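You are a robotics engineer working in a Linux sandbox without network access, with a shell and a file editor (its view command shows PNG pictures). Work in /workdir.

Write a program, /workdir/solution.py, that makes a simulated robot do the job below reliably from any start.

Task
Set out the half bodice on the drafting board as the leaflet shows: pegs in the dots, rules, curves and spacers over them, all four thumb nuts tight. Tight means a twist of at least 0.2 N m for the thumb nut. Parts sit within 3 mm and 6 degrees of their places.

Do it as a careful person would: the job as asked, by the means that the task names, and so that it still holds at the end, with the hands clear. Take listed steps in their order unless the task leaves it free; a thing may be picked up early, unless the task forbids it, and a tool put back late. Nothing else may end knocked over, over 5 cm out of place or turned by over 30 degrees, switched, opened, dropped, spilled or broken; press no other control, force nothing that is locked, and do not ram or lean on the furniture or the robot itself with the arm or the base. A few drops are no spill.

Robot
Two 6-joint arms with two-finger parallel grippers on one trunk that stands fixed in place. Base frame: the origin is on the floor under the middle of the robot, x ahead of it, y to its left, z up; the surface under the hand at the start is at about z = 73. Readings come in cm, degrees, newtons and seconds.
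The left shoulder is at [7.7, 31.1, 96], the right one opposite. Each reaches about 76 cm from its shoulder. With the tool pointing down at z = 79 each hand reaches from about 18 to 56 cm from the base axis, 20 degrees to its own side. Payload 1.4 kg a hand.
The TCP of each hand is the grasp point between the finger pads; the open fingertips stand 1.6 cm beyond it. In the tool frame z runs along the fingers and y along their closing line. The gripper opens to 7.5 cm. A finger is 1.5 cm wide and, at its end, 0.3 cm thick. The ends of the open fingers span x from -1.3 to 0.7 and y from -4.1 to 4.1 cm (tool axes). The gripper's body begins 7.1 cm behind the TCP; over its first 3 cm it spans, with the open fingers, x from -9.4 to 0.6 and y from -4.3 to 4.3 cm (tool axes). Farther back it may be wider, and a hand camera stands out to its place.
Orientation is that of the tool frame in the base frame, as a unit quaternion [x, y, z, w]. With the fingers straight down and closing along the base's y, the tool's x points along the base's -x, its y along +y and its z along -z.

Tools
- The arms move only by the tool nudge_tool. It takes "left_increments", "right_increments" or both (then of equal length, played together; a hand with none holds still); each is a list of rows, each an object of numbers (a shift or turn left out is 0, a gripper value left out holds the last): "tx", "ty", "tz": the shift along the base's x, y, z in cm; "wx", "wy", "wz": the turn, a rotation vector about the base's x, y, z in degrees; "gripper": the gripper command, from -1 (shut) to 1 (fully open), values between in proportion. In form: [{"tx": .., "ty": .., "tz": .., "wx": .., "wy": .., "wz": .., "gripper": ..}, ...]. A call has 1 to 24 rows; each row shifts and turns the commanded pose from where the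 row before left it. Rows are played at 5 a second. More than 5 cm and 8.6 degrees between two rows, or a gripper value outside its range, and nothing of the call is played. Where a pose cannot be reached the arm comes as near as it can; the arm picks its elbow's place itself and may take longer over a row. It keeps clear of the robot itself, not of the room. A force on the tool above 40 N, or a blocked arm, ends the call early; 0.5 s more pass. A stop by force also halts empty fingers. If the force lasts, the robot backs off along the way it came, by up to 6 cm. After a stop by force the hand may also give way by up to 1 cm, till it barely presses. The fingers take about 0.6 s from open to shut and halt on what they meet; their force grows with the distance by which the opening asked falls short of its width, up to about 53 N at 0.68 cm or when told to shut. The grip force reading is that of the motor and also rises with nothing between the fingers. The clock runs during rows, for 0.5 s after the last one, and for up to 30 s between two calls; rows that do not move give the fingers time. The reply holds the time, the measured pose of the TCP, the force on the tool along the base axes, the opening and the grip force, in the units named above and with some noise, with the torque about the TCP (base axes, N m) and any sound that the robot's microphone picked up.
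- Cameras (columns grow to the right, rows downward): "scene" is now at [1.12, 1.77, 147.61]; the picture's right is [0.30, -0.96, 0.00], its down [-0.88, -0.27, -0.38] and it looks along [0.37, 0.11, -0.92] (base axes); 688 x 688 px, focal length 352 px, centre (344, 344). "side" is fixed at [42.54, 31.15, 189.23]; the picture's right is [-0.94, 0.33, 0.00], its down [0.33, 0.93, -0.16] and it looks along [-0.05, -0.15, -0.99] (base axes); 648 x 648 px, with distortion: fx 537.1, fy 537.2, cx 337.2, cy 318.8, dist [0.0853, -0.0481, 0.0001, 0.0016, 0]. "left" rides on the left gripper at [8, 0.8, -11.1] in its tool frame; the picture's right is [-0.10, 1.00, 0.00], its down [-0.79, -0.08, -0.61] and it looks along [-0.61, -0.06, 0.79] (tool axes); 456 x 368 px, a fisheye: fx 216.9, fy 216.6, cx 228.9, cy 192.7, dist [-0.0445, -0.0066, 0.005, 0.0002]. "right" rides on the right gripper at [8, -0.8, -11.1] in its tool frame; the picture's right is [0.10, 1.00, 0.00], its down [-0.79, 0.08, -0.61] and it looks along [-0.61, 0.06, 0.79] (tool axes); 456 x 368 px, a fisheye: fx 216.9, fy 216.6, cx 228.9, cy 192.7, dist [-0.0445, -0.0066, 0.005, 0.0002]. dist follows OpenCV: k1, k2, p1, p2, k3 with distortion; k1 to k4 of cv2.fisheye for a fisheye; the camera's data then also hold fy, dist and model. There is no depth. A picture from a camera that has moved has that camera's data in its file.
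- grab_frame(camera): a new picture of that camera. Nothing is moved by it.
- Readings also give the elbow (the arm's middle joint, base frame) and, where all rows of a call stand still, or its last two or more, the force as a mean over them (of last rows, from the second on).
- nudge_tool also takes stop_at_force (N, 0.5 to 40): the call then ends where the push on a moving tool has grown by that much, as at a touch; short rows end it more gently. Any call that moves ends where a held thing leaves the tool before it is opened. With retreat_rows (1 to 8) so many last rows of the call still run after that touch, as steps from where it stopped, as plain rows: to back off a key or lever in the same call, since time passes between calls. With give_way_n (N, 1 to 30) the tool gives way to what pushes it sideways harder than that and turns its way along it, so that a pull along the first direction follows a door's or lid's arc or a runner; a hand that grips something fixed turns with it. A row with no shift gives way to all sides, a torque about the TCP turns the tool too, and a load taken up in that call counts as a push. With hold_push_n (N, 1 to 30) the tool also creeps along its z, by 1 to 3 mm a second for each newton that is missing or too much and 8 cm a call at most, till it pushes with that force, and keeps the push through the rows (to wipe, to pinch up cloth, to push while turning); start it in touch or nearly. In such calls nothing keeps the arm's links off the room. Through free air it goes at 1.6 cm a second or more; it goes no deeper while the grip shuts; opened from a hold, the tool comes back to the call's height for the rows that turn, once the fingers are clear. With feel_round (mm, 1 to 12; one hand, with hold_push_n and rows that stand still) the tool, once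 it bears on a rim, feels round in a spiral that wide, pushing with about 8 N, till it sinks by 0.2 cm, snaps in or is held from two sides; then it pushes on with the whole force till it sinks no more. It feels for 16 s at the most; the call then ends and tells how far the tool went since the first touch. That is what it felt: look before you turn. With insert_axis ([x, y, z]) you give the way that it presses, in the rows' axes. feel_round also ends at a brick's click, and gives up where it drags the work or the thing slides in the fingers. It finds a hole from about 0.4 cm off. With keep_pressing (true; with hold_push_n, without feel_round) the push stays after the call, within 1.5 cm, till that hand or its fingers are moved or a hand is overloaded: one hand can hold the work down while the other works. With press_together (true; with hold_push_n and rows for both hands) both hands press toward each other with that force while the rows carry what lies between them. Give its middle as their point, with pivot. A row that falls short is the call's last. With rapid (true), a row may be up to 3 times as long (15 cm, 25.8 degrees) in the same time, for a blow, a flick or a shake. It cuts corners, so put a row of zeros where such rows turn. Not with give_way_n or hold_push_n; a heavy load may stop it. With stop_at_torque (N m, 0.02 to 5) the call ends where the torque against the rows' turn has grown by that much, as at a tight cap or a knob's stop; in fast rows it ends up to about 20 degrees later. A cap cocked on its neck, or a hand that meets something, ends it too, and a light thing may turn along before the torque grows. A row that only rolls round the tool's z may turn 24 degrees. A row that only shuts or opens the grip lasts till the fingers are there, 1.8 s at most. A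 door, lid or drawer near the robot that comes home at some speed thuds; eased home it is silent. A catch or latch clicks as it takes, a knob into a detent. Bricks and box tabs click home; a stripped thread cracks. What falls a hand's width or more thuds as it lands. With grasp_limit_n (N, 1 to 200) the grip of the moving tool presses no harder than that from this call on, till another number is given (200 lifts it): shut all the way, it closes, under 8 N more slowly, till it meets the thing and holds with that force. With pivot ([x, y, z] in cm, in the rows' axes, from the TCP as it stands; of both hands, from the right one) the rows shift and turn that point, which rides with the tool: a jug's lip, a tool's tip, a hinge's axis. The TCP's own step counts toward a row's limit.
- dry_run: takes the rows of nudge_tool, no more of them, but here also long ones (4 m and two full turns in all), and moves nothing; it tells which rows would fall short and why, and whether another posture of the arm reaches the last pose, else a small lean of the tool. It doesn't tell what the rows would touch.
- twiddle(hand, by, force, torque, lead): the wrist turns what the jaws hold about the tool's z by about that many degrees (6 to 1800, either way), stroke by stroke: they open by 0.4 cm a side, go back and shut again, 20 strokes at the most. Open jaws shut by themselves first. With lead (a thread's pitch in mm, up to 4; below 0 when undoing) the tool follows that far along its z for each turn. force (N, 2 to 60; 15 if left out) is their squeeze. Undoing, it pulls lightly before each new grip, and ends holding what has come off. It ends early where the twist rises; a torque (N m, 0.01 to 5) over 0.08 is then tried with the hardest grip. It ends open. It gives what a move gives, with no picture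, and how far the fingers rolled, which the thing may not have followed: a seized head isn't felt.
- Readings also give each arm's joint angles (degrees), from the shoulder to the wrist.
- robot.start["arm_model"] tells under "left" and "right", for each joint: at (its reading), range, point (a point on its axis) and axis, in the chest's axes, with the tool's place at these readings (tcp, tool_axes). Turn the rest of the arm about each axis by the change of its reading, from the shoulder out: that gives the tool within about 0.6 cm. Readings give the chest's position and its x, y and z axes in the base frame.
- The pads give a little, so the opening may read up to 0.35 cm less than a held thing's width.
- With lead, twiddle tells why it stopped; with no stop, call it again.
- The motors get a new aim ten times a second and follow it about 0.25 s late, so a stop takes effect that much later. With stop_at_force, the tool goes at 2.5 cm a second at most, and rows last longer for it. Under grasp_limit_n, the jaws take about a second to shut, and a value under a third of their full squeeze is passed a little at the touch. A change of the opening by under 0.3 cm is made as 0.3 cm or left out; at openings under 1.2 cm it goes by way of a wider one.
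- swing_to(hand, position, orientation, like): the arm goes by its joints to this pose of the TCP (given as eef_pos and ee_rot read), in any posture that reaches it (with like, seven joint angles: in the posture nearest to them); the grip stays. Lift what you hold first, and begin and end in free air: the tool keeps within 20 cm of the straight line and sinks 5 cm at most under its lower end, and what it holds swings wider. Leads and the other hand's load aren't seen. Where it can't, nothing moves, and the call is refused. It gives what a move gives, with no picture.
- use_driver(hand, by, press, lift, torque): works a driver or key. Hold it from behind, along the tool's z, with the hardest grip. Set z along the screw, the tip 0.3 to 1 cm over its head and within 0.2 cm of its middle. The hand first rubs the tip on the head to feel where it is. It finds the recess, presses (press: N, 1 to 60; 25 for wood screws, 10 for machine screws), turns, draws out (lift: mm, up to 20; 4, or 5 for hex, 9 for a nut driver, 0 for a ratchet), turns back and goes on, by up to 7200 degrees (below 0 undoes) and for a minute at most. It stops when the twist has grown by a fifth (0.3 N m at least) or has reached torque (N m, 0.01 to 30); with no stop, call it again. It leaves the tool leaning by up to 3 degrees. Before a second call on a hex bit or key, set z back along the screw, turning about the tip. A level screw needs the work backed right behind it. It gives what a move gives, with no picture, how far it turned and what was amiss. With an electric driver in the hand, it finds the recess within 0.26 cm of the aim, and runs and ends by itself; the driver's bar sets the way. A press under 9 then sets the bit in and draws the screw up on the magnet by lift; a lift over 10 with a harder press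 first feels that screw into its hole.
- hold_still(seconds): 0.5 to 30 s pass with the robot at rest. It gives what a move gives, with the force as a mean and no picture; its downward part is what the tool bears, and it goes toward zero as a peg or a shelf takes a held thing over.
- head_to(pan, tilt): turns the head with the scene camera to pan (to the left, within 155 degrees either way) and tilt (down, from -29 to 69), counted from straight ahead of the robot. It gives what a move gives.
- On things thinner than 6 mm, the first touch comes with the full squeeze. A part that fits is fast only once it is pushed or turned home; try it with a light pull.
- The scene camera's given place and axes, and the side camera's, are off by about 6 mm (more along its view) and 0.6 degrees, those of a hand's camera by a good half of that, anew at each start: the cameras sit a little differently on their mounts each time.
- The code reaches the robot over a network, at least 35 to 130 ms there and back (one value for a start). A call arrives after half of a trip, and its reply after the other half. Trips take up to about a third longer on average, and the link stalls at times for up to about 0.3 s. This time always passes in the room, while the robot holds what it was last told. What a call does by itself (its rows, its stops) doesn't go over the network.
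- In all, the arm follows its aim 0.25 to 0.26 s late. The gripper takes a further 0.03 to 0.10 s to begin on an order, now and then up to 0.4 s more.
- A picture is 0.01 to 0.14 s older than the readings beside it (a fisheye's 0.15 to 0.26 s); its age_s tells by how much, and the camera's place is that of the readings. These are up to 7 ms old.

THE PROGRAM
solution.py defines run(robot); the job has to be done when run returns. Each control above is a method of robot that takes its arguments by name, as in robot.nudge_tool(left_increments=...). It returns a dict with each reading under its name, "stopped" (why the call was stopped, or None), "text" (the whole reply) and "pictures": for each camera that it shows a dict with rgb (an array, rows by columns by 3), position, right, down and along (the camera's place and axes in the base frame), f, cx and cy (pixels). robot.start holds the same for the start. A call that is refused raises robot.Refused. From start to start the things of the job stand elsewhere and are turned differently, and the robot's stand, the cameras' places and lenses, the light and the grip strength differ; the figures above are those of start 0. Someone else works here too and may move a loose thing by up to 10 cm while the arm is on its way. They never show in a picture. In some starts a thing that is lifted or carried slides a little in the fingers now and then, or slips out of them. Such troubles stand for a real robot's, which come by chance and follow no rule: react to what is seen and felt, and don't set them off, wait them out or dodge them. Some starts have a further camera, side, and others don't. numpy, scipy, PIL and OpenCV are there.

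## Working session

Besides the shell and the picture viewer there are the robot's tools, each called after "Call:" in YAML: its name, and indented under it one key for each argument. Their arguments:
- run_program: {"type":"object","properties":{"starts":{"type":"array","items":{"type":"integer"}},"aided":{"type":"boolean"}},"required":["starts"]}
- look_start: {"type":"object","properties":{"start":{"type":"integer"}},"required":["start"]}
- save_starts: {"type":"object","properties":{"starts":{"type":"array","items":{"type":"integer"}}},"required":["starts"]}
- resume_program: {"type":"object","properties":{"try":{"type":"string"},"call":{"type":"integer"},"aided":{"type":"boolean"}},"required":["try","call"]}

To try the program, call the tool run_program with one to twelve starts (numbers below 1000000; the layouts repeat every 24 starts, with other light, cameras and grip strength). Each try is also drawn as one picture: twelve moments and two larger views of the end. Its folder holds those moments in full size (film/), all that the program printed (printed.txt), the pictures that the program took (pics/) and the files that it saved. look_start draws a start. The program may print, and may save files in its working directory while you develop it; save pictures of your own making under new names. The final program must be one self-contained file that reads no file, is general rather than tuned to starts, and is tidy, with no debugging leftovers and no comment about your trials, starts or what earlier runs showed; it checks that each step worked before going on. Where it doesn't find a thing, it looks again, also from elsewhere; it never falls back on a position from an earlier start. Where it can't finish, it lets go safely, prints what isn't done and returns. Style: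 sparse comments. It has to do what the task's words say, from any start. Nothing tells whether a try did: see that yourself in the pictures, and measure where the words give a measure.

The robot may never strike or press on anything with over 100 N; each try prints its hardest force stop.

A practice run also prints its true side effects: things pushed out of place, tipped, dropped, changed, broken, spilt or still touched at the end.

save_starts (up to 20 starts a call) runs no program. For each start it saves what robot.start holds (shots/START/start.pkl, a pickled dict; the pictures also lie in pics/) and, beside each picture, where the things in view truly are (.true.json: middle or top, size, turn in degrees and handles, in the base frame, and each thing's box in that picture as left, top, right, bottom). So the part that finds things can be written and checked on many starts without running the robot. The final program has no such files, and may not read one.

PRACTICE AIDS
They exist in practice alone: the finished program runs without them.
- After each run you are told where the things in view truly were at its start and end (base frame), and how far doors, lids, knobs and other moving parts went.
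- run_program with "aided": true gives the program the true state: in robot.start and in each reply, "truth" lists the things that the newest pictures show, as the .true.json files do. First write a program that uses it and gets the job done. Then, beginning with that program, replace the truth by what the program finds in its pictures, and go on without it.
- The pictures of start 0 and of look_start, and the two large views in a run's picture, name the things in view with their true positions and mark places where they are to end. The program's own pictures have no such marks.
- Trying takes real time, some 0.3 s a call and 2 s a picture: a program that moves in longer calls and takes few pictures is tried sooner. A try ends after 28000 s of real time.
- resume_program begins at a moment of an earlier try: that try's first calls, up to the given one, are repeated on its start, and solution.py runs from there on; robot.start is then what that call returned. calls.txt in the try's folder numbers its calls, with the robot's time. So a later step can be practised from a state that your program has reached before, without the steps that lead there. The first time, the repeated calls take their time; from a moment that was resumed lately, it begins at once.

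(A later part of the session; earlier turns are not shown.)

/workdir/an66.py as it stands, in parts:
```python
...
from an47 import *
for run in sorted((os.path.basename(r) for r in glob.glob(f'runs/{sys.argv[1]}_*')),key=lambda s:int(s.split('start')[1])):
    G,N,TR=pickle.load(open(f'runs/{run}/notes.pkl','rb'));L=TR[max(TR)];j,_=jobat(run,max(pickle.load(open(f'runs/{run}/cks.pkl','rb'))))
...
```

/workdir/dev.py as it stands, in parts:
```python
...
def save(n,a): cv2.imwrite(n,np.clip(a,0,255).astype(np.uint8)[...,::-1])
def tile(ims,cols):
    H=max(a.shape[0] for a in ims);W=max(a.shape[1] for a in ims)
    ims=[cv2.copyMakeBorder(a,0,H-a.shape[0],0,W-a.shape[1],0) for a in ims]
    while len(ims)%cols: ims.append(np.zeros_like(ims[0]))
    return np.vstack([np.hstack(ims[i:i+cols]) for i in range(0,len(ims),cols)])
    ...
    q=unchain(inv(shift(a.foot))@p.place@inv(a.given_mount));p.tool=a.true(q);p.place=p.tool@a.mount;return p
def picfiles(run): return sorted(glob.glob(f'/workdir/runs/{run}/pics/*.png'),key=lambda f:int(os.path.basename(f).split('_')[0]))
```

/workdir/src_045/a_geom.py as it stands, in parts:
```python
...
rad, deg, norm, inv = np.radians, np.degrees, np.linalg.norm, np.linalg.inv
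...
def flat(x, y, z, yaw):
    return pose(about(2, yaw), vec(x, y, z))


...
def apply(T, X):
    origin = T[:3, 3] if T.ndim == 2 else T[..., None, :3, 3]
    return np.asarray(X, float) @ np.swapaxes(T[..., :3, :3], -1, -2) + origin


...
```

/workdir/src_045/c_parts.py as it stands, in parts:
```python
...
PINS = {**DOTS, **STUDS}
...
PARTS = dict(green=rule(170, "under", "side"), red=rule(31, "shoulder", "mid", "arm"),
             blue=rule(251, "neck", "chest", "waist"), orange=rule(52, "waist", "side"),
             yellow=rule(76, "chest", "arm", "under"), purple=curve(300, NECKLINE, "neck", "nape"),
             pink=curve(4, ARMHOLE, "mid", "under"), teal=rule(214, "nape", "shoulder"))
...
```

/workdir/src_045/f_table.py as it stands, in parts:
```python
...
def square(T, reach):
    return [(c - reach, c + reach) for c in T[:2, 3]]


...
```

Call:
run_program:
  starts: [108,109,110,111,112,113,114,115,116,117,118,119]
  aided: false

```text
start 108: the program ran to its end; ended at 2230 s after 1100 calls; force stops 0; side effects: none; picture: runs/045_start108/film.png
truly, at the start (base frame, cm): drafting board middle [33.0, 17.5, 75.9], turned -89.0 degrees; brass peg middle [52.4, 35.2, 75.8], turned 89.0 degrees; brass peg middle [52.3, 31.2, 75.8], turned 89.0 degrees; brass peg middle [52.2, 27.2, 75.8], turned 89.0 degrees; brass peg middle [52.1, 23.2, 75.8], turned 89.0 degrees; brass peg middle [52.0, 19.2, 75.8], turned 89.0 degrees; blue centre line rule middle [36.5, 46.1, 73.4], turned 0.0 degrees; red armhole line rule middle [33.0, 55.9, 73.4], turned 0.0 degrees; green side seam rule middle [29.8, -11.1, 73.4], turned 3.0 degrees; yellow chest line rule middle [34.3, 50.5, 73.4], turned 180.0 degrees; orange waist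 line rule middle [33.4, 62.7, 73.4], turned 172.0 degrees; purple neckline curve middle [22.2, -24.1, 73.4], turned -80.0 degrees; teal shoulder rule middle [49.7, -27.3, 73.4], turned 13.0 degrees; pink armhole curve middle [35.5, -26.3, 73.4], turned -93.0 degrees; black spacer middle [53.9, 6.9, 73.4], turned 47.0 degrees; black spacer middle [52.3, 1.3, 73.4], turned -101.0 degrees
truly, at the end (base frame, cm): drafting board middle [33.0, 17.5, 75.9], turned -89.0 degrees; brass peg middle [45.2, 15.2, 76.0], turned 71.0 degrees; brass peg middle [25.9, 25.0, 76.0], turned -14.0 degrees; brass peg middle [26.1, 14.9, 76.0], turned -13.0 degrees; blue centre line rule middle [45.2, 14.0, 75.6], turned -89.0 degrees; red armhole line rule middle [25.9, 25.1, 75.6], turned -89.0 degrees; green side seam rule middle [22.4, 5.8, 75.6], turned -81.0 degrees; yellow chest line rule middle [33.2, 14.9, 76.4], turned -179.0 degrees; orange waist line rule middle [34.6, -2.9, 76.4], turned -179.0 degrees; purple neckline curve middle [40.4, 34.1, 76.4], turned -89.0 degrees; teal shoulder rule middle [30.7, 36.5, 77.2], turned 15.0 degrees; pink armhole curve middle [23.5, 19.9, 77.2], turned -89.0 degrees; black spacer middle [35.9, 37.9, 75.6], turned 68.0 degrees; black spacer middle [25.7, 35.2, 76.4], turned -2.0 degrees; black spacer middle [25.9, 25.0, 76.4], turned -70.0 degrees; thumb nut middle [21.0, 14.7, 78.3], turned 17.0 degrees
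The half bodice is set out and its nuts are tight.

start 109: the program ran to its end; ended at 2392 s after 1190 calls; force stops 0; side effects: none; picture: runs/045_start109/film.png
truly, at the start (base frame, cm): drafting board middle [35.8, 24.0, 75.9], turned -89.0 degrees; brass peg middle [57.6, 37.9, 75.8], turned 91.0 degrees; brass peg middle [57.6, 33.9, 75.8], turned 91.0 degrees; brass peg middle [57.7, 29.9, 75.8], turned 91.0 degrees; brass peg middle [57.8, 25.9, 75.8], turned 91.0 degrees; brass peg middle [57.9, 21.9, 75.8], turned 91.0 degrees; blue centre line rule middle [42.4, 50.8, 73.4], turned 0.0 degrees; red armhole line rule middle [39.9, 61.6, 73.4], turned 0.0 degrees; green side seam rule middle [32.7, -4.9, 73.4], turned -1.0 degrees; yellow chest line rule middle [38.3, 56.7, 73.4], turned 180.0 degrees; orange waist line rule middle [36.1, 67.2, 73.4], turned 179.0 degrees; purple neckline curve middle [31.0, -18.5, 73.4], turned 8.0 degrees; teal shoulder rule middle [57.9, -28.2, 73.4], turned 139.0 degrees; pink armhole curve middle [44.6, -16.4, 73.4], turned -88.0 degrees; black spacer middle [55.6, 12.6, 73.4], turned 85.0 degrees; black spacer middle [62.8, 27.3, 73.4], turned 20.0 degrees
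truly, at the end (base frame, cm): drafting board middle [35.7, 24.0, 75.9], turned -90.0 degrees; brass peg middle [28.7, 31.5, 76.0], turned -15.0 degrees; brass peg middle [47.8, 21.5, 76.0], turned 79.0 degrees; brass peg middle [47.7, 36.8, 76.0], turned 106.0 degrees; brass peg middle [28.5, 41.7, 76.0], turned 167.0 degrees; brass peg middle [28.7, 21.4, 76.0], turned -33.0 degrees; blue centre line rule middle [47.8, 20.3, 75.6], turned -90.0 degrees; red armhole line rule middle [28.6, 31.5, 75.6], turned 90.0 degrees; green side seam rule middle [25.0, 12.6, 75.6], turned -82.0 degrees; yellow chest line rule middle [35.8, 21.5, 76.4], turned -180.0 degrees; orange waist line rule middle [37.0, 3.7, 76.4], turned -180.0 degrees; purple neckline curve middle [43.2, 40.6, 76.4], turned -90.0 degrees; teal shoulder rule middle [33.6, 43.1, 77.2], turned -166.0 degrees; pink armhole curve middle [26.2, 26.5, 77.2], turned -89.0 degrees; black spacer middle [38.8, 44.4, 75.6], turned 127.0 degrees; black spacer middle [28.6, 31.6, 76.4], turned 31.0 degrees
Trying again for the thumb nut at the waist point: the fingers missed the nut.
Trying again for the thumb nut at the waist point: the fingers missed the nut.
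Trying again for the thumb nut at the under point: the hand could not swing round the nut.
The half bodice is set out and its nuts are tight.

start 110: the program ran to its end; ended at 2632 s after 1308 calls; force stops 0; side effects: none; picture: runs/045_start110/film.png
truly, at the start (base frame, cm): drafting board middle [34.5, 16.7, 75.9], turned -92.0 degrees; brass peg middle [53.5, 40.0, 75.8], turned 90.0 degrees; brass peg middle [53.5, 36.0, 75.8], turned 90.0 degrees; brass peg middle [53.5, 32.0, 75.8], turned 90.0 degrees; brass peg middle [53.5, 28.0, 75.8], turned 90.0 degrees; brass peg middle [53.5, 24.0, 75.8], turned 90.0 degrees; blue centre line rule middle [38.6, 46.4, 73.4], turned 0.0 degrees; red armhole line rule middle [30.6, 68.8, 73.4], turned 19.0 degrees; green side seam rule middle [31.2, -12.1, 73.4], turned -1.0 degrees; yellow chest line rule middle [35.0, 51.1, 73.4], turned -180.0 degrees; orange waist line rule middle [31.7, 58.9, 73.4], turned 3.0 degrees; purple neckline curve middle [22.5, -24.6, 73.4], turned -92.0 degrees; teal shoulder rule middle [45.9, -17.8, 73.4], turned -98.0 degrees; pink armhole curve middle [35.3, -26.2, 73.4], turned -81.0 degrees; black spacer middle [58.3, 36.2, 73.4], turned -85.0 degrees; black spacer middle [60.2, -11.8, 73.4], turned -26.0 degrees
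truly, at the end (base frame, cm): drafting board middle [34.4, 16.7, 75.9], turned -92.0 degrees; brass peg middle [27.4, 14.4, 76.0], turned 13.0 degrees; brass peg middle [46.9, 29.0, 76.0], turned 43.0 degrees; brass peg middle [28.0, 34.7, 76.0], turned 14.0 degrees; brass peg middle [27.7, 24.6, 76.0], turned 14.0 degrees; brass peg middle [46.5, 13.8, 76.0], turned 133.0 degrees; blue centre line rule middle [46.3, 12.6, 75.6], turned -92.0 degrees; red armhole line rule middle [27.7, 24.6, 75.6], turned -92.0 degrees; green side seam rule middle [23.4, 5.6, 75.6], turned 96.0 degrees; yellow chest line rule middle [34.4, 14.2, 76.4], turned 178.0 degrees; orange waist line rule middle [35.0, -3.6, 76.4], turned -1.0 degrees; purple neckline curve middle [42.5, 33.0, 76.4], turned -93.0 degrees; teal shoulder rule middle [33.1, 35.9, 77.2], turned -168.0 degrees; pink armhole curve middle [25.1, 19.6, 77.2], turned -92.0 degrees; black spacer middle [27.7, 24.6, 76.4], turned -67.0 degrees; black spacer middle [28.0, 34.7, 76.4], turned 80.0 degrees
Trying again for the green part: the green slipped out of the fingers.
Trying again for the thumb nut at the side point: the nut slipped out of the fingers.
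The half bodice is set out and its nuts are tight.

start 111: the program ran to its end; ended at 2685 s after 1326 calls; force stops 0; side effects: none; picture: runs/045_start111/film.png
truly, at the start (base frame, cm): drafting board middle [31.3, 12.5, 75.9], turned -90.0 degrees; brass peg middle [56.9, 34.9, 75.8], turned 85.0 degrees; brass peg middle [56.5, 30.9, 75.8], turned 85.0 degrees; brass peg middle [56.1, 26.9, 75.8], turned 85.0 degrees; brass peg middle [55.8, 22.9, 75.8], turned 85.0 degrees; brass peg middle [55.4, 18.9, 75.8], turned 85.0 degrees; blue centre line rule middle [36.5, 40.5, 73.4], turned 0.0 degrees; red armhole line rule middle [38.6, 50.8, 73.4], turned -3.0 degrees; green side seam rule middle [28.2, -17.4, 73.4], turned 8.0 degrees; yellow chest line rule middle [33.2, 45.5, 73.4], turned -179.0 degrees; orange waist line rule middle [35.8, 59.2, 73.4], turned -13.0 degrees; purple neckline curve middle [24.7, -31.6, 73.4], turned -103.0 degrees; teal shoulder rule middle [45.2, -25.2, 73.4], turned -73.0 degrees; pink armhole curve middle [45.8, -37.8, 73.4], turned 3.0 degrees; black spacer middle [56.9, 9.4, 73.4], turned -74.0 degrees; black spacer middle [53.6, 13.5, 73.4], turned 8.0 degrees
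truly, at the end (base frame, cm): drafting board middle [31.3, 12.5, 75.9], turned -90.0 degrees; brass peg middle [24.4, 10.0, 76.0], turned -75.0 degrees; brass peg middle [24.4, 20.2, 76.0], turned 165.0 degrees; brass peg middle [24.4, 30.3, 76.0], turned -165.0 degrees; brass peg middle [43.5, 25.2, 76.0], turned -16.0 degrees; brass peg middle [43.4, 9.9, 76.0], turned -41.0 degrees; blue centre line rule middle [43.4, 8.6, 75.6], turned -90.0 degrees; red armhole line rule middle [24.5, 20.3, 75.6], turned -90.0 degrees; green side seam rule middle [20.5, 1.2, 75.6], turned 98.0 degrees; yellow chest line rule middle [31.4, 9.9, 76.4], turned 180.0 degrees; orange waist line rule middle [32.6, -7.8, 76.4], turned 0.0 degrees; purple neckline curve middle [39.0, 29.1, 76.4], turned -90.0 degrees; teal shoulder rule middle [29.4, 31.6, 77.2], turned 14.0 degrees; pink armhole curve middle [21.8, 15.1, 77.2], turned -90.0 degrees; black spacer middle [24.5, 20.2, 76.4], turned -125.0 degrees; black spacer middle [34.5, 32.8, 75.6], turned -79.0 degrees
The half bodice is set out and its nuts are tight.

start 112: the program ran to its end; ended at 2478 s after 1281 calls; force stops 1, the hardest at 40 N; side effects: none; picture: runs/045_start112/film.png
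truly, at the start (base frame, cm): drafting board middle [31.7, 7.4, 75.9], turned -90.0 degrees; brass peg middle [51.6, 30.4, 75.8], turned 88.0 degrees; brass peg middle [51.5, 26.4, 75.8], turned 88.0 degrees; brass peg middle [51.4, 22.4, 75.8], turned 88.0 degrees; brass peg middle [51.3, 18.4, 75.8], turned 88.0 degrees; brass peg middle [51.2, 14.4, 75.8], turned 88.0 degrees; blue centre line rule middle [36.3, 36.8, 73.4], turned 1.0 degrees; red armhole line rule middle [30.4, 49.7, 73.4], turned 2.0 degrees; green side seam rule middle [31.8, -19.8, 73.4], turned 1.0 degrees; yellow chest line rule middle [35.6, 41.8, 73.4], turned 178.0 degrees; orange waist line rule middle [36.5, 57.3, 73.4], turned 14.0 degrees; purple neckline curve middle [25.4, -34.9, 73.4], turned -105.0 degrees; teal shoulder rule middle [54.9, -41.0, 73.4], turned -8.0 degrees; pink armhole curve middle [37.4, -32.4, 73.4], turned -90.0 degrees; black spacer middle [56.3, -1.7, 73.4], turned -174.0 degrees; black spacer middle [56.2, 3.0, 73.4], turned -1.0 degrees
truly, at the end (base frame, cm): drafting board middle [31.7, 7.4, 75.9], turned -90.0 degrees; brass peg middle [43.8, 20.1, 76.0], turned 59.0 degrees; brass peg middle [43.7, 4.9, 76.0], turned 16.0 degrees; brass peg middle [24.7, 25.2, 76.0], turned -15.0 degrees; brass peg middle [24.7, 4.8, 76.0], turned 105.0 degrees; brass peg middle [24.7, 15.0, 76.0], turned 134.0 degrees; blue centre line rule middle [43.7, 3.7, 75.6], turned -90.0 degrees; red armhole line rule middle [24.8, 15.0, 75.6], turned -90.0 degrees; green side seam rule middle [20.8, -3.9, 75.6], turned 98.0 degrees; yellow chest line rule middle [31.7, 4.8, 76.4], turned 180.0 degrees; orange waist line rule middle [32.9, -13.0, 76.4], turned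 0.0 degrees; purple neckline curve middle [39.3, 24.0, 76.4], turned -90.0 degrees; teal shoulder rule middle [29.7, 26.5, 77.2], turned 14.0 degrees; pink armhole curve middle [22.1, 10.0, 77.2], turned -90.0 degrees; black spacer middle [24.7, 25.2, 76.4], turned -96.0 degrees; black spacer middle [24.7, 15.1, 76.4], turned -101.0 degrees
The half bodice is set out and its nuts are tight.

start 113: the program ran to its end; ended at 2569 s after 1340 calls; force stops 0; side effects: none; picture: runs/045_start113/film.png
truly, at the start (base frame, cm): drafting board middle [32.5, 13.0, 75.9], turned -91.0 degrees; brass peg middle [53.1, 29.7, 75.8], turned 98.0 degrees; brass peg middle [53.6, 25.7, 75.8], turned 98.0 degrees; brass peg middle [54.2, 21.8, 75.8], turned 98.0 degrees; brass peg middle [54.8, 17.8, 75.8], turned 98.0 degrees; brass peg middle [55.3, 13.8, 75.8], turned 98.0 degrees; blue centre line rule middle [39.2, 40.5, 73.4], turned 1.0 degrees; red armhole line rule middle [31.3, 53.8, 73.4], turned -7.0 degrees; green side seam rule middle [28.0, -14.2, 73.4], turned -1.0 degrees; yellow chest line rule middle [42.6, 47.0, 73.4], turned 179.0 degrees; orange waist line rule middle [33.4, 61.3, 73.4], turned 8.0 degrees; purple neckline curve middle [22.8, -26.9, 73.4], turned -96.0 degrees; teal shoulder rule middle [53.0, -14.3, 73.4], turned 175.0 degrees; pink armhole curve middle [35.1, -31.1, 73.4], turned 89.0 degrees; black spacer middle [55.8, -6.2, 73.4], turned 93.0 degrees; black spacer middle [53.7, 3.5, 73.4], turned 83.0 degrees
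truly, at the end (base frame, cm): drafting board middle [32.5, 13.1, 75.9], turned -91.0 degrees; brass peg middle [44.8, 25.5, 76.0], turned 30.0 degrees; brass peg middle [44.5, 10.3, 76.0], turned 144.0 degrees; brass peg middle [25.8, 31.1, 76.0], turned -106.0 degrees; brass peg middle [25.7, 20.8, 76.0], turned -46.0 degrees; brass peg middle [25.4, 10.6, 76.0], turned -43.0 degrees; blue centre line rule middle [44.5, 9.1, 75.6], turned -91.0 degrees; red armhole line rule middle [25.6, 20.9, 75.6], turned -91.0 degrees; green side seam rule middle [21.4, 1.8, 75.6], turned 97.0 degrees; yellow chest line rule middle [32.5, 10.6, 76.4], turned 179.0 degrees; orange waist line rule middle [33.3, -7.3, 76.4], turned -1.0 degrees; purple neckline curve middle [40.4, 29.4, 76.4], turned -91.0 degrees; teal shoulder rule middle [31.0, 32.2, 77.2], turned -169.0 degrees; pink armhole curve middle [23.0, 15.8, 77.2], turned -92.0 degrees; black spacer middle [25.7, 20.9, 76.4], turned 151.0 degrees; black spacer middle [36.1, 33.3, 75.6], turned 122.0 degrees
Trying again for the thumb nut at the nape point: the hand could not swing round the nut.
The half bodice is set out and its nuts are tight.

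start 114: the program ran to its end; ended at 2307 s after 1185 calls; force stops 0; side effects: none; picture: runs/045_start114/film.png
truly, at the start (base frame, cm): drafting board middle [31.8, 16.6, 75.9], turned -90.0 degrees; brass peg middle [53.0, 36.5, 75.8], turned 89.0 degrees; brass peg middle [52.9, 32.5, 75.8], turned 89.0 degrees; brass peg middle [52.8, 28.5, 75.8], turned 89.0 degrees; brass peg middle [52.7, 24.5, 75.8], turned 89.0 degrees; brass peg middle [52.6, 20.5, 75.8], turned 89.0 degrees; blue centre line rule middle [35.1, 46.1, 73.4], turned 1.0 degrees; red armhole line rule middle [28.7, 60.4, 73.4], turned -18.0 degrees; green side seam rule middle [31.2, -12.4, 73.4], turned -3.0 degrees; yellow chest line rule middle [35.0, 51.1, 73.4], turned -180.0 degrees; orange waist line rule middle [35.8, 70.7, 73.4], turned -13.0 degrees; purple neckline curve middle [22.0, -22.5, 73.4], turned -85.0 degrees; teal shoulder rule middle [49.8, -19.4, 73.4], turned 91.0 degrees; pink armhole curve middle [35.0, -25.0, 73.4], turned -83.0 degrees; black spacer middle [53.6, 50.8, 73.4], turned 158.0 degrees; black spacer middle [57.0, 9.8, 73.4], turned 83.0 degrees
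truly, at the end (base frame, cm): drafting board middle [31.7, 16.6, 75.9], turned -90.0 degrees; brass peg middle [43.8, 29.3, 76.0], turned 16.0 degrees; brass peg middle [43.8, 14.1, 76.0], turned -10.0 degrees; brass peg middle [24.8, 34.4, 76.0], turned 75.0 degrees; brass peg middle [24.8, 14.1, 76.0], turned 105.0 degrees; brass peg middle [24.8, 24.3, 76.0], turned 135.0 degrees; blue centre line rule middle [43.8, 12.9, 75.6], turned -90.0 degrees; red armhole line rule middle [24.8, 24.3, 75.6], turned -90.0 degrees; green side seam rule middle [21.0, 5.1, 75.6], turned -82.0 degrees; yellow chest line rule middle [31.8, 14.0, 76.4], turned -180.0 degrees; orange waist line rule middle [33.0, -3.6, 76.4], turned -180.0 degrees; purple neckline curve middle [39.3, 33.1, 76.4], turned -90.0 degrees; teal shoulder rule middle [29.8, 35.7, 77.2], turned 15.0 degrees; pink armhole curve middle [22.3, 19.2, 77.2], turned -90.0 degrees; black spacer middle [35.0, 37.0, 75.6], turned 149.0 degrees; black spacer middle [24.7, 24.2, 76.4], turned 26.0 degrees
The half bodice is set out and its nuts are tight.

start 115: the program ran to its end; ended at 2556 s after 1352 calls; force stops 0; side effects: none; picture: runs/045_start115/film.png
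truly, at the start (base frame, cm): drafting board middle [33.5, 17.0, 75.9], turned -90.0 degrees; brass peg middle [52.9, 38.1, 75.8], turned 88.0 degrees; brass peg middle [52.7, 34.1, 75.8], turned 88.0 degrees; brass peg middle [52.6, 30.1, 75.8], turned 88.0 degrees; brass peg middle [52.4, 26.1, 75.8], turned 88.0 degrees; brass peg middle [52.3, 22.1, 75.8], turned 88.0 degrees; blue centre line rule middle [37.7, 44.2, 73.4], turned -2.0 degrees; red armhole line rule middle [36.6, 57.8, 73.4], turned 2.0 degrees; green side seam rule middle [32.3, -11.2, 73.4], turned -3.0 degrees; yellow chest line rule middle [30.0, 51.2, 73.4], turned -180.0 degrees; orange waist line rule middle [38.0, 66.3, 73.4], turned 166.0 degrees; purple neckline curve middle [25.6, -27.0, 73.4], turned -80.0 degrees; teal shoulder rule middle [50.5, -21.4, 73.4], turned -11.0 degrees; pink armhole curve middle [37.8, -22.1, 73.4], turned -88.0 degrees; black spacer middle [53.9, 13.8, 73.4], turned 130.0 degrees; black spacer middle [51.2, -12.1, 73.4], turned -117.0 degrees
truly, at the end (base frame, cm): drafting board middle [33.5, 17.0, 75.9], turned -90.0 degrees; brass peg middle [45.5, 29.7, 76.0], turned 45.0 degrees; brass peg middle [45.5, 14.5, 76.0], turned -10.0 degrees; brass peg middle [26.5, 14.4, 76.0], turned 135.0 degrees; brass peg middle [26.5, 24.7, 76.0], turned 135.0 degrees; brass peg middle [26.5, 34.8, 76.0], turned -165.0 degrees; blue centre line rule middle [45.5, 13.3, 75.6], turned -90.0 degrees; red armhole line rule middle [26.5, 24.7, 75.6], turned -90.0 degrees; green side seam rule middle [22.7, 5.5, 75.6], turned -81.0 degrees; yellow chest line rule middle [33.5, 14.4, 76.4], turned 180.0 degrees; orange waist line rule middle [34.6, -3.3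, 76.4], turned -180.0 degrees; purple neckline curve middle [41.0, 33.5, 76.4], turned -90.0 degrees; teal shoulder rule middle [31.5, 36.1, 77.2], turned 14.0 degrees; pink armhole curve middle [24.0, 19.6, 77.2], turned -90.0 degrees; black spacer middle [36.6, 37.3, 75.6], turned 52.0 degrees; black spacer middle [26.5, 34.8, 76.4], turned 12.0 degrees
The half bodice is set out and its nuts are tight.

start 116: the program ran to its end; ended at 2684 s after 1434 calls; force stops 0; side effects: none; picture: runs/045_start116/film.png
truly, at the start (base frame, cm): drafting board middle [32.4, 21.8, 75.9], turned -91.0 degrees; brass peg middle [52.4, 43.5, 75.8], turned 91.0 degrees; brass peg middle [52.4, 39.5, 75.8], turned 91.0 degrees; brass peg middle [52.5, 35.5, 75.8], turned 91.0 degrees; brass peg middle [52.6, 31.5, 75.8], turned 91.0 degrees; brass peg middle [52.7, 27.5, 75.8], turned 91.0 degrees; blue centre line rule middle [39.1, 51.1, 73.4], turned 3.0 degrees; red armhole line rule middle [35.4, 61.1, 73.4], turned 1.0 degrees; green side seam rule middle [27.6, -5.5, 73.4], turned 1.0 degrees; yellow chest line rule middle [31.4, 56.5, 73.4], turned -179.0 degrees; orange waist line rule middle [40.1, 71.6, 73.4], turned -27.0 degrees; purple neckline curve middle [23.2, -18.0, 73.4], turned -90.0 degrees; teal shoulder rule middle [55.6, -24.6, 73.4], turned -63.0 degrees; pink armhole curve middle [35.9, -23.5, 73.4], turned -86.0 degrees; black spacer middle [59.0, 30.8, 73.4], turned -133.0 degrees; black spacer middle [57.5, 36.7, 73.4], turned -12.0 degrees
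truly, at the end (base frame, cm): drafting board middle [32.2, 21.8, 75.9], turned -92.0 degrees; brass peg middle [25.2, 19.4, 76.0], turned 14.0 degrees; brass peg middle [25.5, 29.6, 76.0], turned 43.0 degrees; brass peg middle [25.8, 39.8, 76.0], turned -142.0 degrees; brass peg middle [44.2, 18.9, 76.0], turned 79.0 degrees; brass peg middle [44.7, 34.2, 76.0], turned 104.0 degrees; blue centre line rule middle [44.2, 17.7, 75.6], turned -92.0 degrees; red armhole line rule middle [25.5, 29.5, 75.6], turned 88.0 degrees; green side seam rule middle [21.1, 10.7, 75.6], turned -84.0 degrees; yellow chest line rule middle [32.2, 19.2, 76.4], turned 178.0 degrees; orange waist line rule middle [33.0, 1.5, 76.4], turned 178.0 degrees; purple neckline curve middle [40.4, 38.1, 76.4], turned -92.0 degrees; teal shoulder rule middle [30.8, 40.9, 77.2], turned 12.0 degrees; pink armhole curve middle [22.8, 24.7, 77.2], turned -92.0 degrees; black spacer middle [25.5, 29.6, 76.4], turned -136.0 degrees; black spacer middle [36.1, 42.1, 75.6], turned 8.0 degrees
Trying again for the thumb nut at the waist point: the nut slipped out of the fingers.
Trying again for the thumb nut at the waist point: the fingers missed the nut.
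The half bodice is set out and its nuts are tight.

start 117: the program ran to its end; ended at 2572 s after 1345 calls; force stops 0; side effects: none; picture: runs/045_start117/film.png
truly, at the start (base frame, cm): drafting board middle [33.7, 28.3, 75.9], turned -87.0 degrees; brass peg middle [53.5, 50.0, 75.8], turned 90.0 degrees; brass peg middle [53.5, 46.0, 75.8], turned 90.0 degrees; brass peg middle [53.5, 42.0, 75.8], turned 90.0 degrees; brass peg middle [53.5, 38.0, 75.8], turned 90.0 degrees; brass peg middle [53.5, 34.0, 75.8], turned 90.0 degrees; blue centre line rule middle [39.2, 55.7, 73.4], turned 0.0 degrees; red armhole line rule middle [29.1, 68.9, 73.4], turned -5.0 degrees; green side seam rule middle [31.9, -1.0, 73.4], turned -3.0 degrees; yellow chest line rule middle [37.0, 62.7, 73.4], turned -178.0 degrees; orange waist line rule middle [29.7, 80.2, 73.4], turned -162.0 degrees; purple neckline curve middle [26.2, -10.0, 73.4], turned -91.0 degrees; teal shoulder rule middle [47.3, -17.2, 73.4], turned 110.0 degrees; pink armhole curve middle [38.1, -13.7, 73.4], turned -90.0 degrees; black spacer middle [52.9, 28.6, 73.4], turned 84.0 degrees; black spacer middle [57.3, 27.1, 73.4], turned 166.0 degrees
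truly, at the end (base frame, cm): drafting board middle [33.7, 28.3, 75.9], turned -87.0 degrees; brass peg middle [26.8, 25.4, 76.0], turned 136.0 degrees; brass peg middle [25.8, 45.7, 76.0], turned 48.0 degrees; blue centre line rule middle [45.9, 25.1, 75.6], turned -87.0 degrees; red armhole line rule middle [26.3, 35.5, 75.6], turned 93.0 degrees; green side seam rule middle [23.5, 16.3, 75.6], turned -79.0 degrees; yellow chest line rule middle [33.9, 25.7, 76.4], turned -178.0 degrees; orange waist line rule middle [36.0, 8.0, 76.4], turned -177.0 degrees; purple neckline curve middle [40.4, 45.2, 76.4], turned -88.0 degrees; teal shoulder rule middle [30.8, 47.3, 77.2], turned -163.0 degrees; pink armhole curve middle [24.1, 30.4, 77.2], turned -87.0 degrees; black spacer middle [35.8, 48.8, 75.6], turned -179.0 degrees; black spacer middle [26.4, 35.6, 76.4], turned -73.0 degrees; black spacer middle [25.8, 45.6, 76.4], turned -176.0 degrees; thumb nut middle [46.7, 8.6, 77.5], turned 124.0 degrees; thumb nut middle [35.8, 48.8, 78.3], turned -25.0 degrees
Trying again for the thumb nut at the under point: the nut slipped out of the fingers.
The half bodice is set out and its nuts are tight.

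start 118: the program ran to its end; ended at 2506 s after 1291 calls; force stops 0; side effects: none; picture: runs/045_start118/film.png
truly, at the start (base frame, cm): drafting board middle [38.0, 13.1, 75.9], turned -94.0 degrees; brass peg middle [59.0, 32.6, 75.8], turned 90.0 degrees; brass peg middle [59.0, 28.6, 75.8], turned 90.0 degrees; brass peg middle [59.0, 24.6, 75.8], turned 90.0 degrees; brass peg middle [59.0, 20.6, 75.8], turned 90.0 degrees; brass peg middle [59.0, 16.6, 75.8], turned 90.0 degrees; blue centre line rule middle [41.1, 41.3, 73.4], turned 0.0 degrees; red armhole line rule middle [37.8, 52.4, 73.4], turned 0.0 degrees; green side seam rule middle [36.1, -14.8, 73.4], turned -1.0 degrees; yellow chest line rule middle [40.0, 46.1, 73.4], turned 180.0 degrees; orange waist line rule middle [45.5, 59.5, 73.4], turned -5.0 degrees; purple neckline curve middle [33.6, -25.1, 73.4], turned -25.0 degrees; teal shoulder rule middle [45.4, -25.0, 73.4], turned -91.0 degrees; pink armhole curve middle [71.8, -30.1, 73.4], turned 80.0 degrees; black spacer middle [61.3, 45.6, 73.4], turned 91.0 degrees; black spacer middle [58.8, 10.2, 73.4], turned 176.0 degrees
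truly, at the end (base frame, cm): drafting board middle [38.0, 13.1, 75.9], turned -94.0 degrees; brass peg middle [32.2, 31.4, 76.0], turned -173.0 degrees; brass peg middle [49.8, 9.8, 76.0], turned 87.0 degrees; brass peg middle [50.9, 25.0, 76.0], turned 101.0 degrees; brass peg middle [31.5, 21.2, 76.0], turned -30.0 degrees; brass peg middle [30.8, 11.1, 76.0], turned -50.0 degrees; blue centre line rule middle [49.7, 8.5, 75.6], turned -94.0 degrees; red armhole line rule middle [31.5, 21.2, 75.6], turned -94.0 degrees; green side seam rule middle [26.4, 2.3, 75.6], turned 94.0 degrees; yellow chest line rule middle [37.9, 10.5, 76.4], turned 176.0 degrees; orange waist line rule middle [37.8, -7.2, 76.4], turned -4.0 degrees; purple neckline curve middle [46.6, 29.1, 76.4], turned -94.0 degrees; teal shoulder rule middle [37.2, 32.3, 77.2], turned -169.0 degrees; pink armhole curve middle [28.6, 16.3, 77.2], turned -94.0 degrees; black spacer middle [42.5, 33.2, 75.6], turned 76.0 degrees; black spacer middle [32.2, 31.3, 76.4], turned -78.0 degrees
Trying again for the spacer at the shoulder point: the board is not where it was.
The half bodice is set out and its nuts are tight.

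start 119: the program ran to its end; ended at 2728 s after 1453 calls; force stops 0; side effects: none; picture: runs/045_start119/film.png
truly, at the start (base frame, cm): drafting board middle [31.9, 12.0, 75.9], turned -90.0 degrees; brass peg middle [57.4, 28.1, 75.8], turned 84.0 degrees; brass peg middle [57.0, 24.1, 75.8], turned 84.0 degrees; brass peg middle [56.6, 20.1, 75.8], turned 84.0 degrees; brass peg middle [56.1, 16.2, 75.8], turned 84.0 degrees; brass peg middle [55.7, 12.2, 75.8], turned 84.0 degrees; blue centre line rule middle [35.0, 38.8, 73.4], turned 0.0 degrees; red armhole line rule middle [40.7, 66.5, 73.4], turned 173.0 degrees; green side seam rule middle [29.9, -17.5, 73.4], turned -6.0 degrees; yellow chest line rule middle [43.0, 44.1, 73.4], turned 178.0 degrees; orange waist line rule middle [37.4, 54.7, 73.4], turned 8.0 degrees; purple neckline curve middle [29.6, -29.4, 73.4], turned -88.0 degrees; teal shoulder rule middle [32.5, -41.2, 73.4], turned -30.0 degrees; pink armhole curve middle [46.9, -27.0, 73.4], turned -162.0 degrees; black spacer middle [53.4, -2.2, 73.4], turned 60.0 degrees; black spacer middle [51.5, 6.7, 73.4], turned 122.0 degrees
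truly, at the end (base frame, cm): drafting board middle [31.8, 12.0, 75.9], turned -90.0 degrees; brass peg middle [43.9, 9.4, 76.0], turned 46.0 degrees; brass peg middle [24.9, 29.8, 76.0], turned -16.0 degrees; brass peg middle [24.8, 19.6, 76.0], turned -51.0 degrees; brass peg middle [24.8, 9.5, 76.0], turned -70.0 degrees; brass peg middle [43.9, 24.7, 76.0], turned 75.0 degrees; blue centre line rule middle [43.9, 8.2, 75.6], turned -90.0 degrees; red armhole line rule middle [24.9, 19.7, 75.6], turned 89.0 degrees; green side seam rule middle [21.0, 0.7, 75.6], turned 98.0 degrees; yellow chest line rule middle [31.9, 9.5, 76.4], turned 180.0 degrees; orange waist line rule middle [33.0, -8.3, 76.4], turned 0.0 degrees; purple neckline curve middle [39.5, 28.6, 76.4], turned -90.0 degrees; teal shoulder rule middle [29.9, 31.1, 77.2], turned 14.0 degrees; pink armhole curve middle [22.3, 14.6, 77.2], turned -90.0 degrees; black spacer middle [24.8, 29.8, 76.4], turned 169.0 degrees; black spacer middle [35.1, 32.3, 75.6], turned 155.0 degrees
Trying again for the thumb nut at the under point: the nut does not go on.
The half bodice is set out and its nuts are tight.
```

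```bash
cd /workdir && cat notes.txt | cut -c1-400 | head -80; ls runs/045_start108 runs/045_start108/film; head -c 1500 runs/045_start108/calls.txt; echo; tail -n 25 runs/045_start108/calls.txt | cut -c1-300; cmp solution.py <(cat src_045/*.py | grep -v '#D$') && echo same
```

```text
runs/045_start108:
calls.txt
film
film.png
pics
printed.txt
solution.py

runs/045_start108/film:
00_0s.png
01_50s.png
02_105s.png
03_234s.png
04_346s.png
05_531s.png
06_731s.png
07_902s.png
08_1114s.png
09_1521s.png
10_1875s.png
11_2230s.png
1 5.1 s nudge_tool
2 10.5 s nudge_tool
3 13.7 s nudge_tool
4 13.8 s grab_frame
5 20.5 s nudge_tool
6 24.1 s nudge_tool
7 25.1 s nudge_tool
8 25.2 s grab_frame
9 30.2 s nudge_tool
10 31.2 s nudge_tool
11 31.3 s grab_frame
12 36.9 s nudge_tool
13 37.7 s nudge_tool
14 38.7 s nudge_tool
15 38.8 s grab_frame
16 44.5 s nudge_tool
17 49.3 s nudge_tool
18 50.3 s nudge_tool
19 50.4 s grab_frame
20 56.0 s nudge_tool
21 61.2 s nudge_tool
22 62.2 s nudge_tool
23 62.3 s grab_frame
24 68.2 s nudge_tool
25 72.8 s nudge_tool
26 73.8 s nudge_tool
27 73.8 s grab_frame
28 79.6 s nudge_tool
29 83.0 s nudge_tool
30 84.0 s nudge_tool
31 84.1 s grab_frame
32 89.8 s nudge_tool
33 92.6 s nudge_tool
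34 93.6 s nudge_tool
35 93.7 s grab_frame
36 99.4 s nudge_tool
37 103.6 s nudge_tool
38 104.6 s nudge_tool
39 104.7 s grab_frame
40 108.8 s nudge_tool
41 109.8 s nudge_tool
42 109.9 s grab_frame
43 115.6 s nudge_tool
44 118.0 s nudge_tool
45 119.0 s nudge_tool
46 119.1 s grab_frame
47 123.4 s nudge_tool
48 125.6 s nudge_tool
49 127.0 s nudge_tool
50 128.4 s nudge_tool
51 129.8 s nudge_tool
52 129.9 s grab_frame
53 131.8 s nudge_tool
54 134.6 s nudge_tool
55 136.8 s nudge_tool
56 138.2 s nudge_tool
57 139.6 s nudge_tool
58 141.0 s nudge_tool
59 141.1 s grab_frame
60 143.0 s nudge_tool
61 148.7 s nudge_tool
62 152.3 s nudge_tool
63 157.8 s nudge_tool
64 163.2 s nudge_tool
65 164.0 s nudge_tool
66 165.0 s nudge_tool
67 165.1 s grab_frame
68 169.5 s nudge_tool
69 170.5 s nudge_tool
70 170.6 s grab_frame
71 176
1076 2157.6 s nudge_tool
1077 2161.0 s nudge_tool
1078 2165.2 s nudge_tool
1079 2168.6 s nudge_tool
1080 2172.8 s nudge_tool
1081 2178.1 s nudge_tool
1082 2182.3 s nudge_tool
1083 2187.9 s nudge_tool
1084 2192.3 s nudge_tool
1085 2197.9 s nudge_tool
1086 2202.2 s nudge_tool
1087 2206.0 s nudge_tool
1088 2209.9 s nudge_tool
1089 2211.1 s nudge_tool
1090 2212.3 s nudge_tool
1091 2213.6 s nudge_tool
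1092 2214.8 s nudge_tool
1093 2215.9 s nudge_tool
1094 2217.3 s nudge_tool
1095 2218.8 s nudge_tool
1096 2219.8 s nudge_tool
1097 2219.9 s grab_frame
1098 2221.3 s nudge_tool
1099 2226.7 s nudge_tool
1100 2230.3 s nudge_tool
same
```

View /workdir/runs/045_start109/film.png

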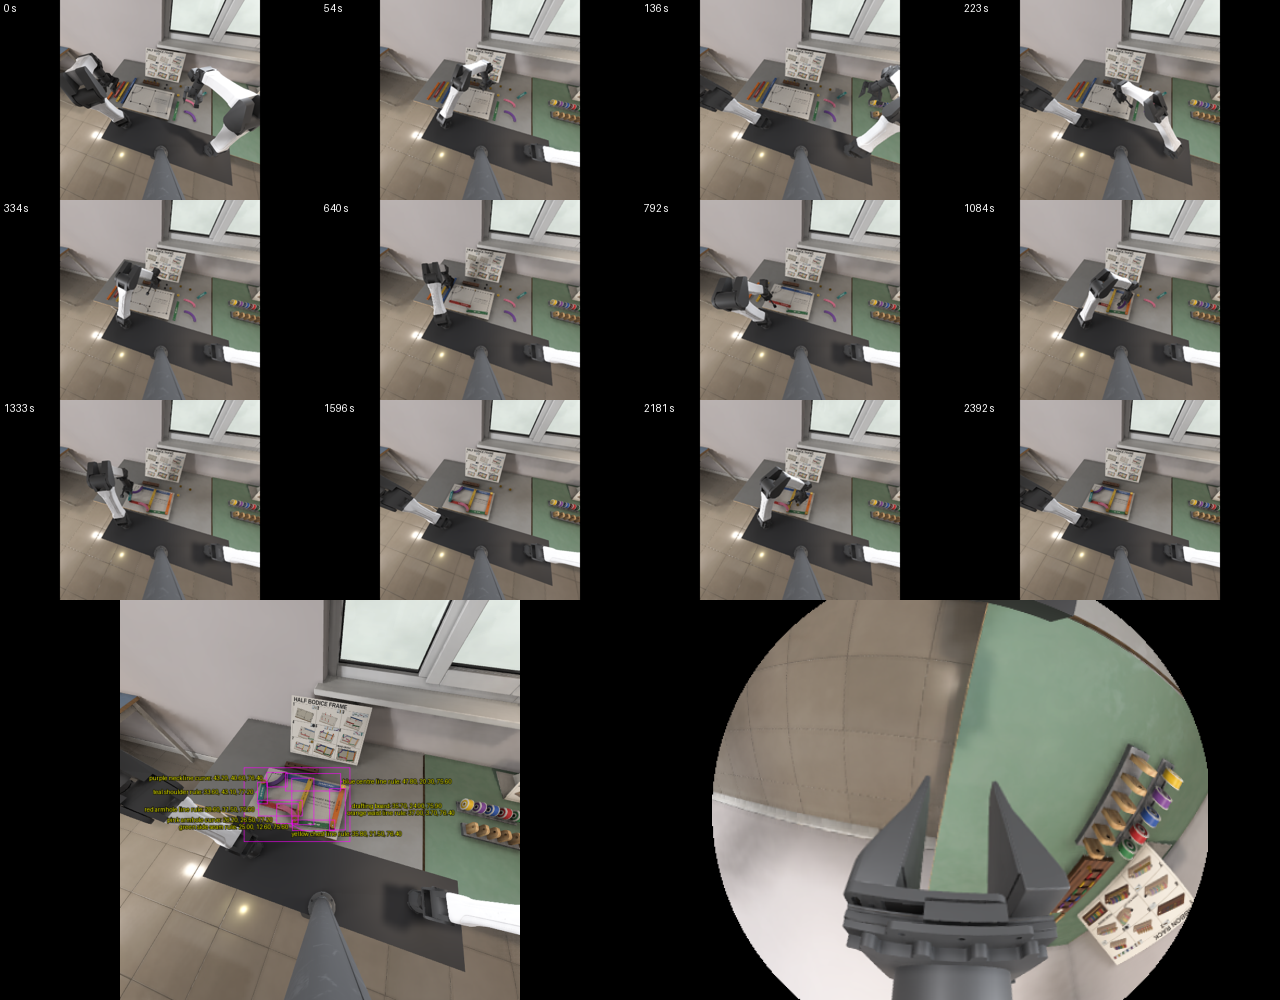

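```bash
cd /workdir && cat > an68.py <<'E'
from dev import *
# end truth of run 045: board; blue red green yellow orange purple teal pink (x,y,z,turn); pegs; spacers
D={
108:((33.0,17.5,-89),[(45.2,14.0,75.6,-89),(25.9,25.1,75.6,-89),(22.4,5.8,75.6,-81),(33.2,14.9,76.4,-179),(34.6,-2.9,76.4,-179),(40.4,34.1,76.4,-89),(30.7,36.5,77.2,15),(23.5,19.9,77.2,-89)],[(45.2,15.2),(25.9,25.0),(26.1,14.9),(35.9,37.9),(25.7,35.2),(25.9,25.0),(21.0,14.7)]),
109:((35.7,24.0,-90),[(47.8,20.3,75.6,-90),(28.6,31.5,75.6,90),(25.0,12.6,75.6,-82),(35.8,21.5,76.4,-180),(37.0,3.7,76.4,-180),(43.2,40.6,76.4,-90),(33.6,43.1,77.2,-166),(26.2,26.5,77.2,-89)],[(28.7,31.5),(47.8,21.5),(47.7,36.8),(28.5,41.7),(28.7,21.4),(38.8,44.4),(28.6,31.6)]),
110:((34.4,16.7,-92),[(46.3,12.6,75.6,-92),(27.7,24.6,75.6,-92),(23.4,5.6,75.6,96),(34.4,14.2,76.4,178),(35.0,-3.6,76.4,-1),(42.5,33.0,76.4,-93),(33.1,35.9,77.2,-168),(25.1,19.6,77.2,-92)],[(27.4,14.4),(46.9,29.0),(28.0,34.7),(27.7,24.6),(46.5,13.8)]),
111:((31.3,12.5,-90),[(43.4,8.6,75.6,-90),(24.5,20.3,75.6,-90),(20.5,1.2,75.6,98),(31.4,9.9,76.4,180),(32.6,-7.8,76.4,0),(39.0,29.1,76.4,-90),(29.4,31.6,77.2,14),(21.8,15.1,77.2,-90)],[(24.4,10.0),(24.4,20.2),(24.4,30.3),(43.5,25.2),(43.4,9.9),(24.5,20.2),(34.5,32.8)]),
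112:((31.7,7.4,-90),[(43.7,3.7,75.6,-90),(24.8,15.0,75.6,-90),(20.8,-3.9,75.6,98),(31.7,4.8,76.4,180),(32.9,-13.0,76.4,0),(39.3,24.0,76.4,-90),(29.7,26.5,77.2,14),(22.1,10.0,77.2,-90)],[(43.8,20.1),(43.7,4.9),(24.7,25.2),(24.7,4.8),(24.7,15.0),(24.7,15.1)]),
113:((32.5,13.1,-91),[(44.5,9.1,75.6,-91),(25.6,20.9,75.6,-91),(21.4,1.8,75.6,97),(32.5,10.6,76.4,179),(33.3,-7.3,76.4,-1),(40.4,29.4,76.4,-91),(31.0,32.2,77.2,-169),(23.0,15.8,77.2,-92)],[(44.8,25.5),(44.5,10.3),(25.8,31.1),(25.7,20.8),(25.4,10.6),(25.7,20.9),(36.1,33.3)]),
114:((31.7,16.6,-90),[(43.8,12.9,75.6,-90),(24.8,24.3,75.6,-90),(21.0,5.1,75.6,-82),(31.8,14.0,76.4,-180),(33.0,-3.6,76.4,-180),(39.3,33.1,76.4,-90),(29.8,35.7,77.2,15),(22.3,19.2,77.2,-90)],[(43.8,29.3),(43.8,14.1),(24.8,34.4),(24.8,14.1),(24.8,24.3),(35.0,37.0),(24.7,24.2)]),
115:((33.5,17.0,-90),[(45.5,13.3,75.6,-90),(26.5,24.7,75.6,-90),(22.7,5.5,75.6,-81),(33.5,14.4,76.4,180),(34.6,-3.3,76.4,-180),(41.0,33.5,76.4,-90),(31.5,36.1,77.2,14),(24.0,19.6,77.2,-90)],[(45.5,29.7),(45.5,14.5),(26.5,14.4),(26.5,24.7),(26.5,34.8),(36.6,37.3)]),
116:((32.2,21.8,-92),[(44.2,17.7,75.6,-92),(25.5,29.5,75.6,88),(21.1,10.7,75.6,-84),(32.2,19.2,76.4,178),(33.0,1.5,76.4,178),(40.4,38.1,76.4,-92),(30.8,40.9,77.2,12),(22.8,24.7,77.2,-92)],[(25.2,19.4),(25.5,29.6),(25.8,39.8),(44.2,18.9),(44.7,34.2),(36.1,42.1)]),
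117:((33.7,28.3,-87),[(45.9,25.1,75.6,-87),(26.3,35.5,75.6,93),(23.5,16.3,75.6,-79),(33.9,25.7,76.4,-178),(36.0,8.0,76.4,-177),(40.4,45.2,76.4,-88),(30.8,47.3,77.2,-163),(24.1,30.4,77.2,-87)],[(26.8,25.4),(25.8,45.7),(35.8,48.8),(26.4,35.6),(25.8,45.6),(46.7,8.6)]),
118:((38.0,13.1,-94),[(49.7,8.5,75.6,-94),(31.5,21.2,75.6,-94),(26.4,2.3,75.6,94),(37.9,10.5,76.4,176),(37.8,-7.2,76.4,-4),(46.6,29.1,76.4,-94),(37.2,32.3,77.2,-169),(28.6,16.3,77.2,-94)],[(32.2,31.4),(49.8,9.8),(50.9,25.0),(31.5,21.2),(30.8,11.1),(42.5,33.2),(32.2,31.3)]),
119:((31.8,12.0,-90),[(43.9,8.2,75.6,-90),(24.9,19.7,75.6,89),(21.0,0.7,75.6,98),(31.9,9.5,76.4,180),(33.0,-8.3,76.4,0),(39.5,28.6,76.4,-90),(29.9,31.1,77.2,14),(22.3,14.6,77.2,-90)],[(43.9,9.4),(24.9,29.8),(24.8,19.6),(24.8,9.5),(43.9,24.7),(35.1,32.3)])}
names='blue red green yellow orange purple teal pink'.split()
def want(n):
    s=PARTS[n][0];o=s.outline+s.home
    return (o.min(0)+o.max(0))/2 if n in('purple','pink') else s.home
for st,(b,parts,rounds) in D.items():
    best=None
    for dy in np.arange(-.5,.51,.1):  # the board's turn is given to a whole degree
        B=flat(b[0],b[1],0,rad(b[2]+dy))
        e=[norm(apply(B,want(n))[:2]-p[:2]) for n,p in zip(names,parts)]
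        r=[norm(apply(B,list(PINS.values()))[:,:2]-p,axis=1).min() for p in rounds]
        if best is None or np.sum(np.square(e+r))<best[0]: best=np.sum(np.square(e+r)),e,r,dy
    a=[]
    for n,p in zip(names,parts):
        s=PARTS[n][0];h=0 if n in('purple','pink') else deg(s.headings[0])
        a.append((p[3]-b[2]-best[3]-h+90)%180-90)
    print(st,'mm parts',np.round(np.array(best[1])*10,1),'round max %.1f'%(10*max(best[2])),'deg max %.1f'%np.abs(a).max())
E
python3 an68.py; for s in 109 116 119; do ls runs/045_start$s/pics | grep -c png; done; ls runs/045_start109/pics | grep png | sort -n | tail -30 | tr '\n' ' '
```

```text
108 mm parts [1.2 1.  0.8 1.7 1.1 0.8 0.6 0.7] round max 1.0 deg max 0.1
109 mm parts [0.3 0.9 1.1 0.9 1.1 0.4 0.9 0.5] round max 1.0 deg max 0.6
110 mm parts [1.  0.8 1.5 0.9 0.6 0.5 1.  1.5] round max 1.2 deg max 1.2
111 mm parts [0.7 2.2 1.  1.2 1.  1.2 0.8 0.3] round max 1.7 deg max 0.2
112 mm parts [1.3 0.9 1.7 0.6 1.1 0.9 1.1 1. ] round max 0.8 deg max 0.1
113 mm parts [0.6 0.8 1.2 0.7 0.7 0.8 0.2 0.5] round max 1.2 deg max 1.8
114 mm parts [1.2 1.2 1.2 1.2 1.2 0.2 0.5 1.4] round max 1.5 deg max 1.0
115 mm parts [1.1 0.9 0.6 0.6 2.1 0.9 0.8 0.8] round max 0.9 deg max 0.8
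116 mm parts [0.9 1.4 0.3 1.  1.4 1.  0.6 0.9] round max 1.5 deg max 0.4
117 mm parts [0.4 0.7 0.4 1.  0.7 0.8 0.8 0.6] round max 1.1 deg max 0.9
118 mm parts [0.9 0.5 1.3 0.9 1.3 1.  1.7 0.7] round max 1.0 deg max 0.8
119 mm parts [0.7 0.8 1.  1.2 0.2 1.2 0.8 0.3] round max 0.6 deg max 0.8
198
233
243
967_right.png 980_left.png 982_left.png 991_left.png 993_left.png 996_left.png 1000_left.png 1002_left.png 1012_left.png 1053_left.png 1056_left.png 1058_left.png 1066_left.png 1074_left.png 1076_left.png 1079_left.png 1088_left.png 1091_left.png 1104_left.png 1151_left.png 1156_right.png 1158_right.png 1169_right.png 1180_left.png 1183_left.png 1192_left.png 1194_left.png 1197_left.png 1223_scene.png 1255_left.png 
```

```bash
cd /workdir && cat > an69.py <<'E'
from dev import *
import sys
ims=[];sc=[]
for run in sorted(glob.glob(f'runs/{sys.argv[1]}_*'),key=lambda r:int(r.split('start')[1])):
    F=sorted(glob.glob(run+'/pics/*.png'),key=lambda f:int(os.path.basename(f).split('_')[0]))
    f=[x for x in F if 'scene' not in x and 'side' not in x][-1]
    im=cv2.imread(f)[...,::-1].astype(np.float32);im=cv2.resize(im[10:250,80:380],None,fx=1.6,fy=1.6,interpolation=cv2.INTER_CUBIC);im*=235/np.percentile(im,98)
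    im=np.ascontiguousarray(im);cv2.putText(im,run.split('start')[1],(5,22),0,.8,(255,255,0),2);ims.append(im)
    e=cv2.imread(sorted(glob.glob(run+'/film/*.png'))[-1])[...,::-1].astype(np.float32)
    s=e.shape[0]/688
    e=cv2.resize(e[int(230*s):int(430*s),int(190*s):int(460*s)],(540,400),interpolation=cv2.INTER_CUBIC);e*=235/np.percentile(e,98);e=np.ascontiguousarray(e)
    cv2.putText(e,run.split('start')[1],(5,22),0,.8,(255,255,0),2);sc.append(e)
save('v/a.png',tile(ims,4));save('v/b.png',tile(sc,4))
E
python3 an69.py 045
```

```text
(no output)
```

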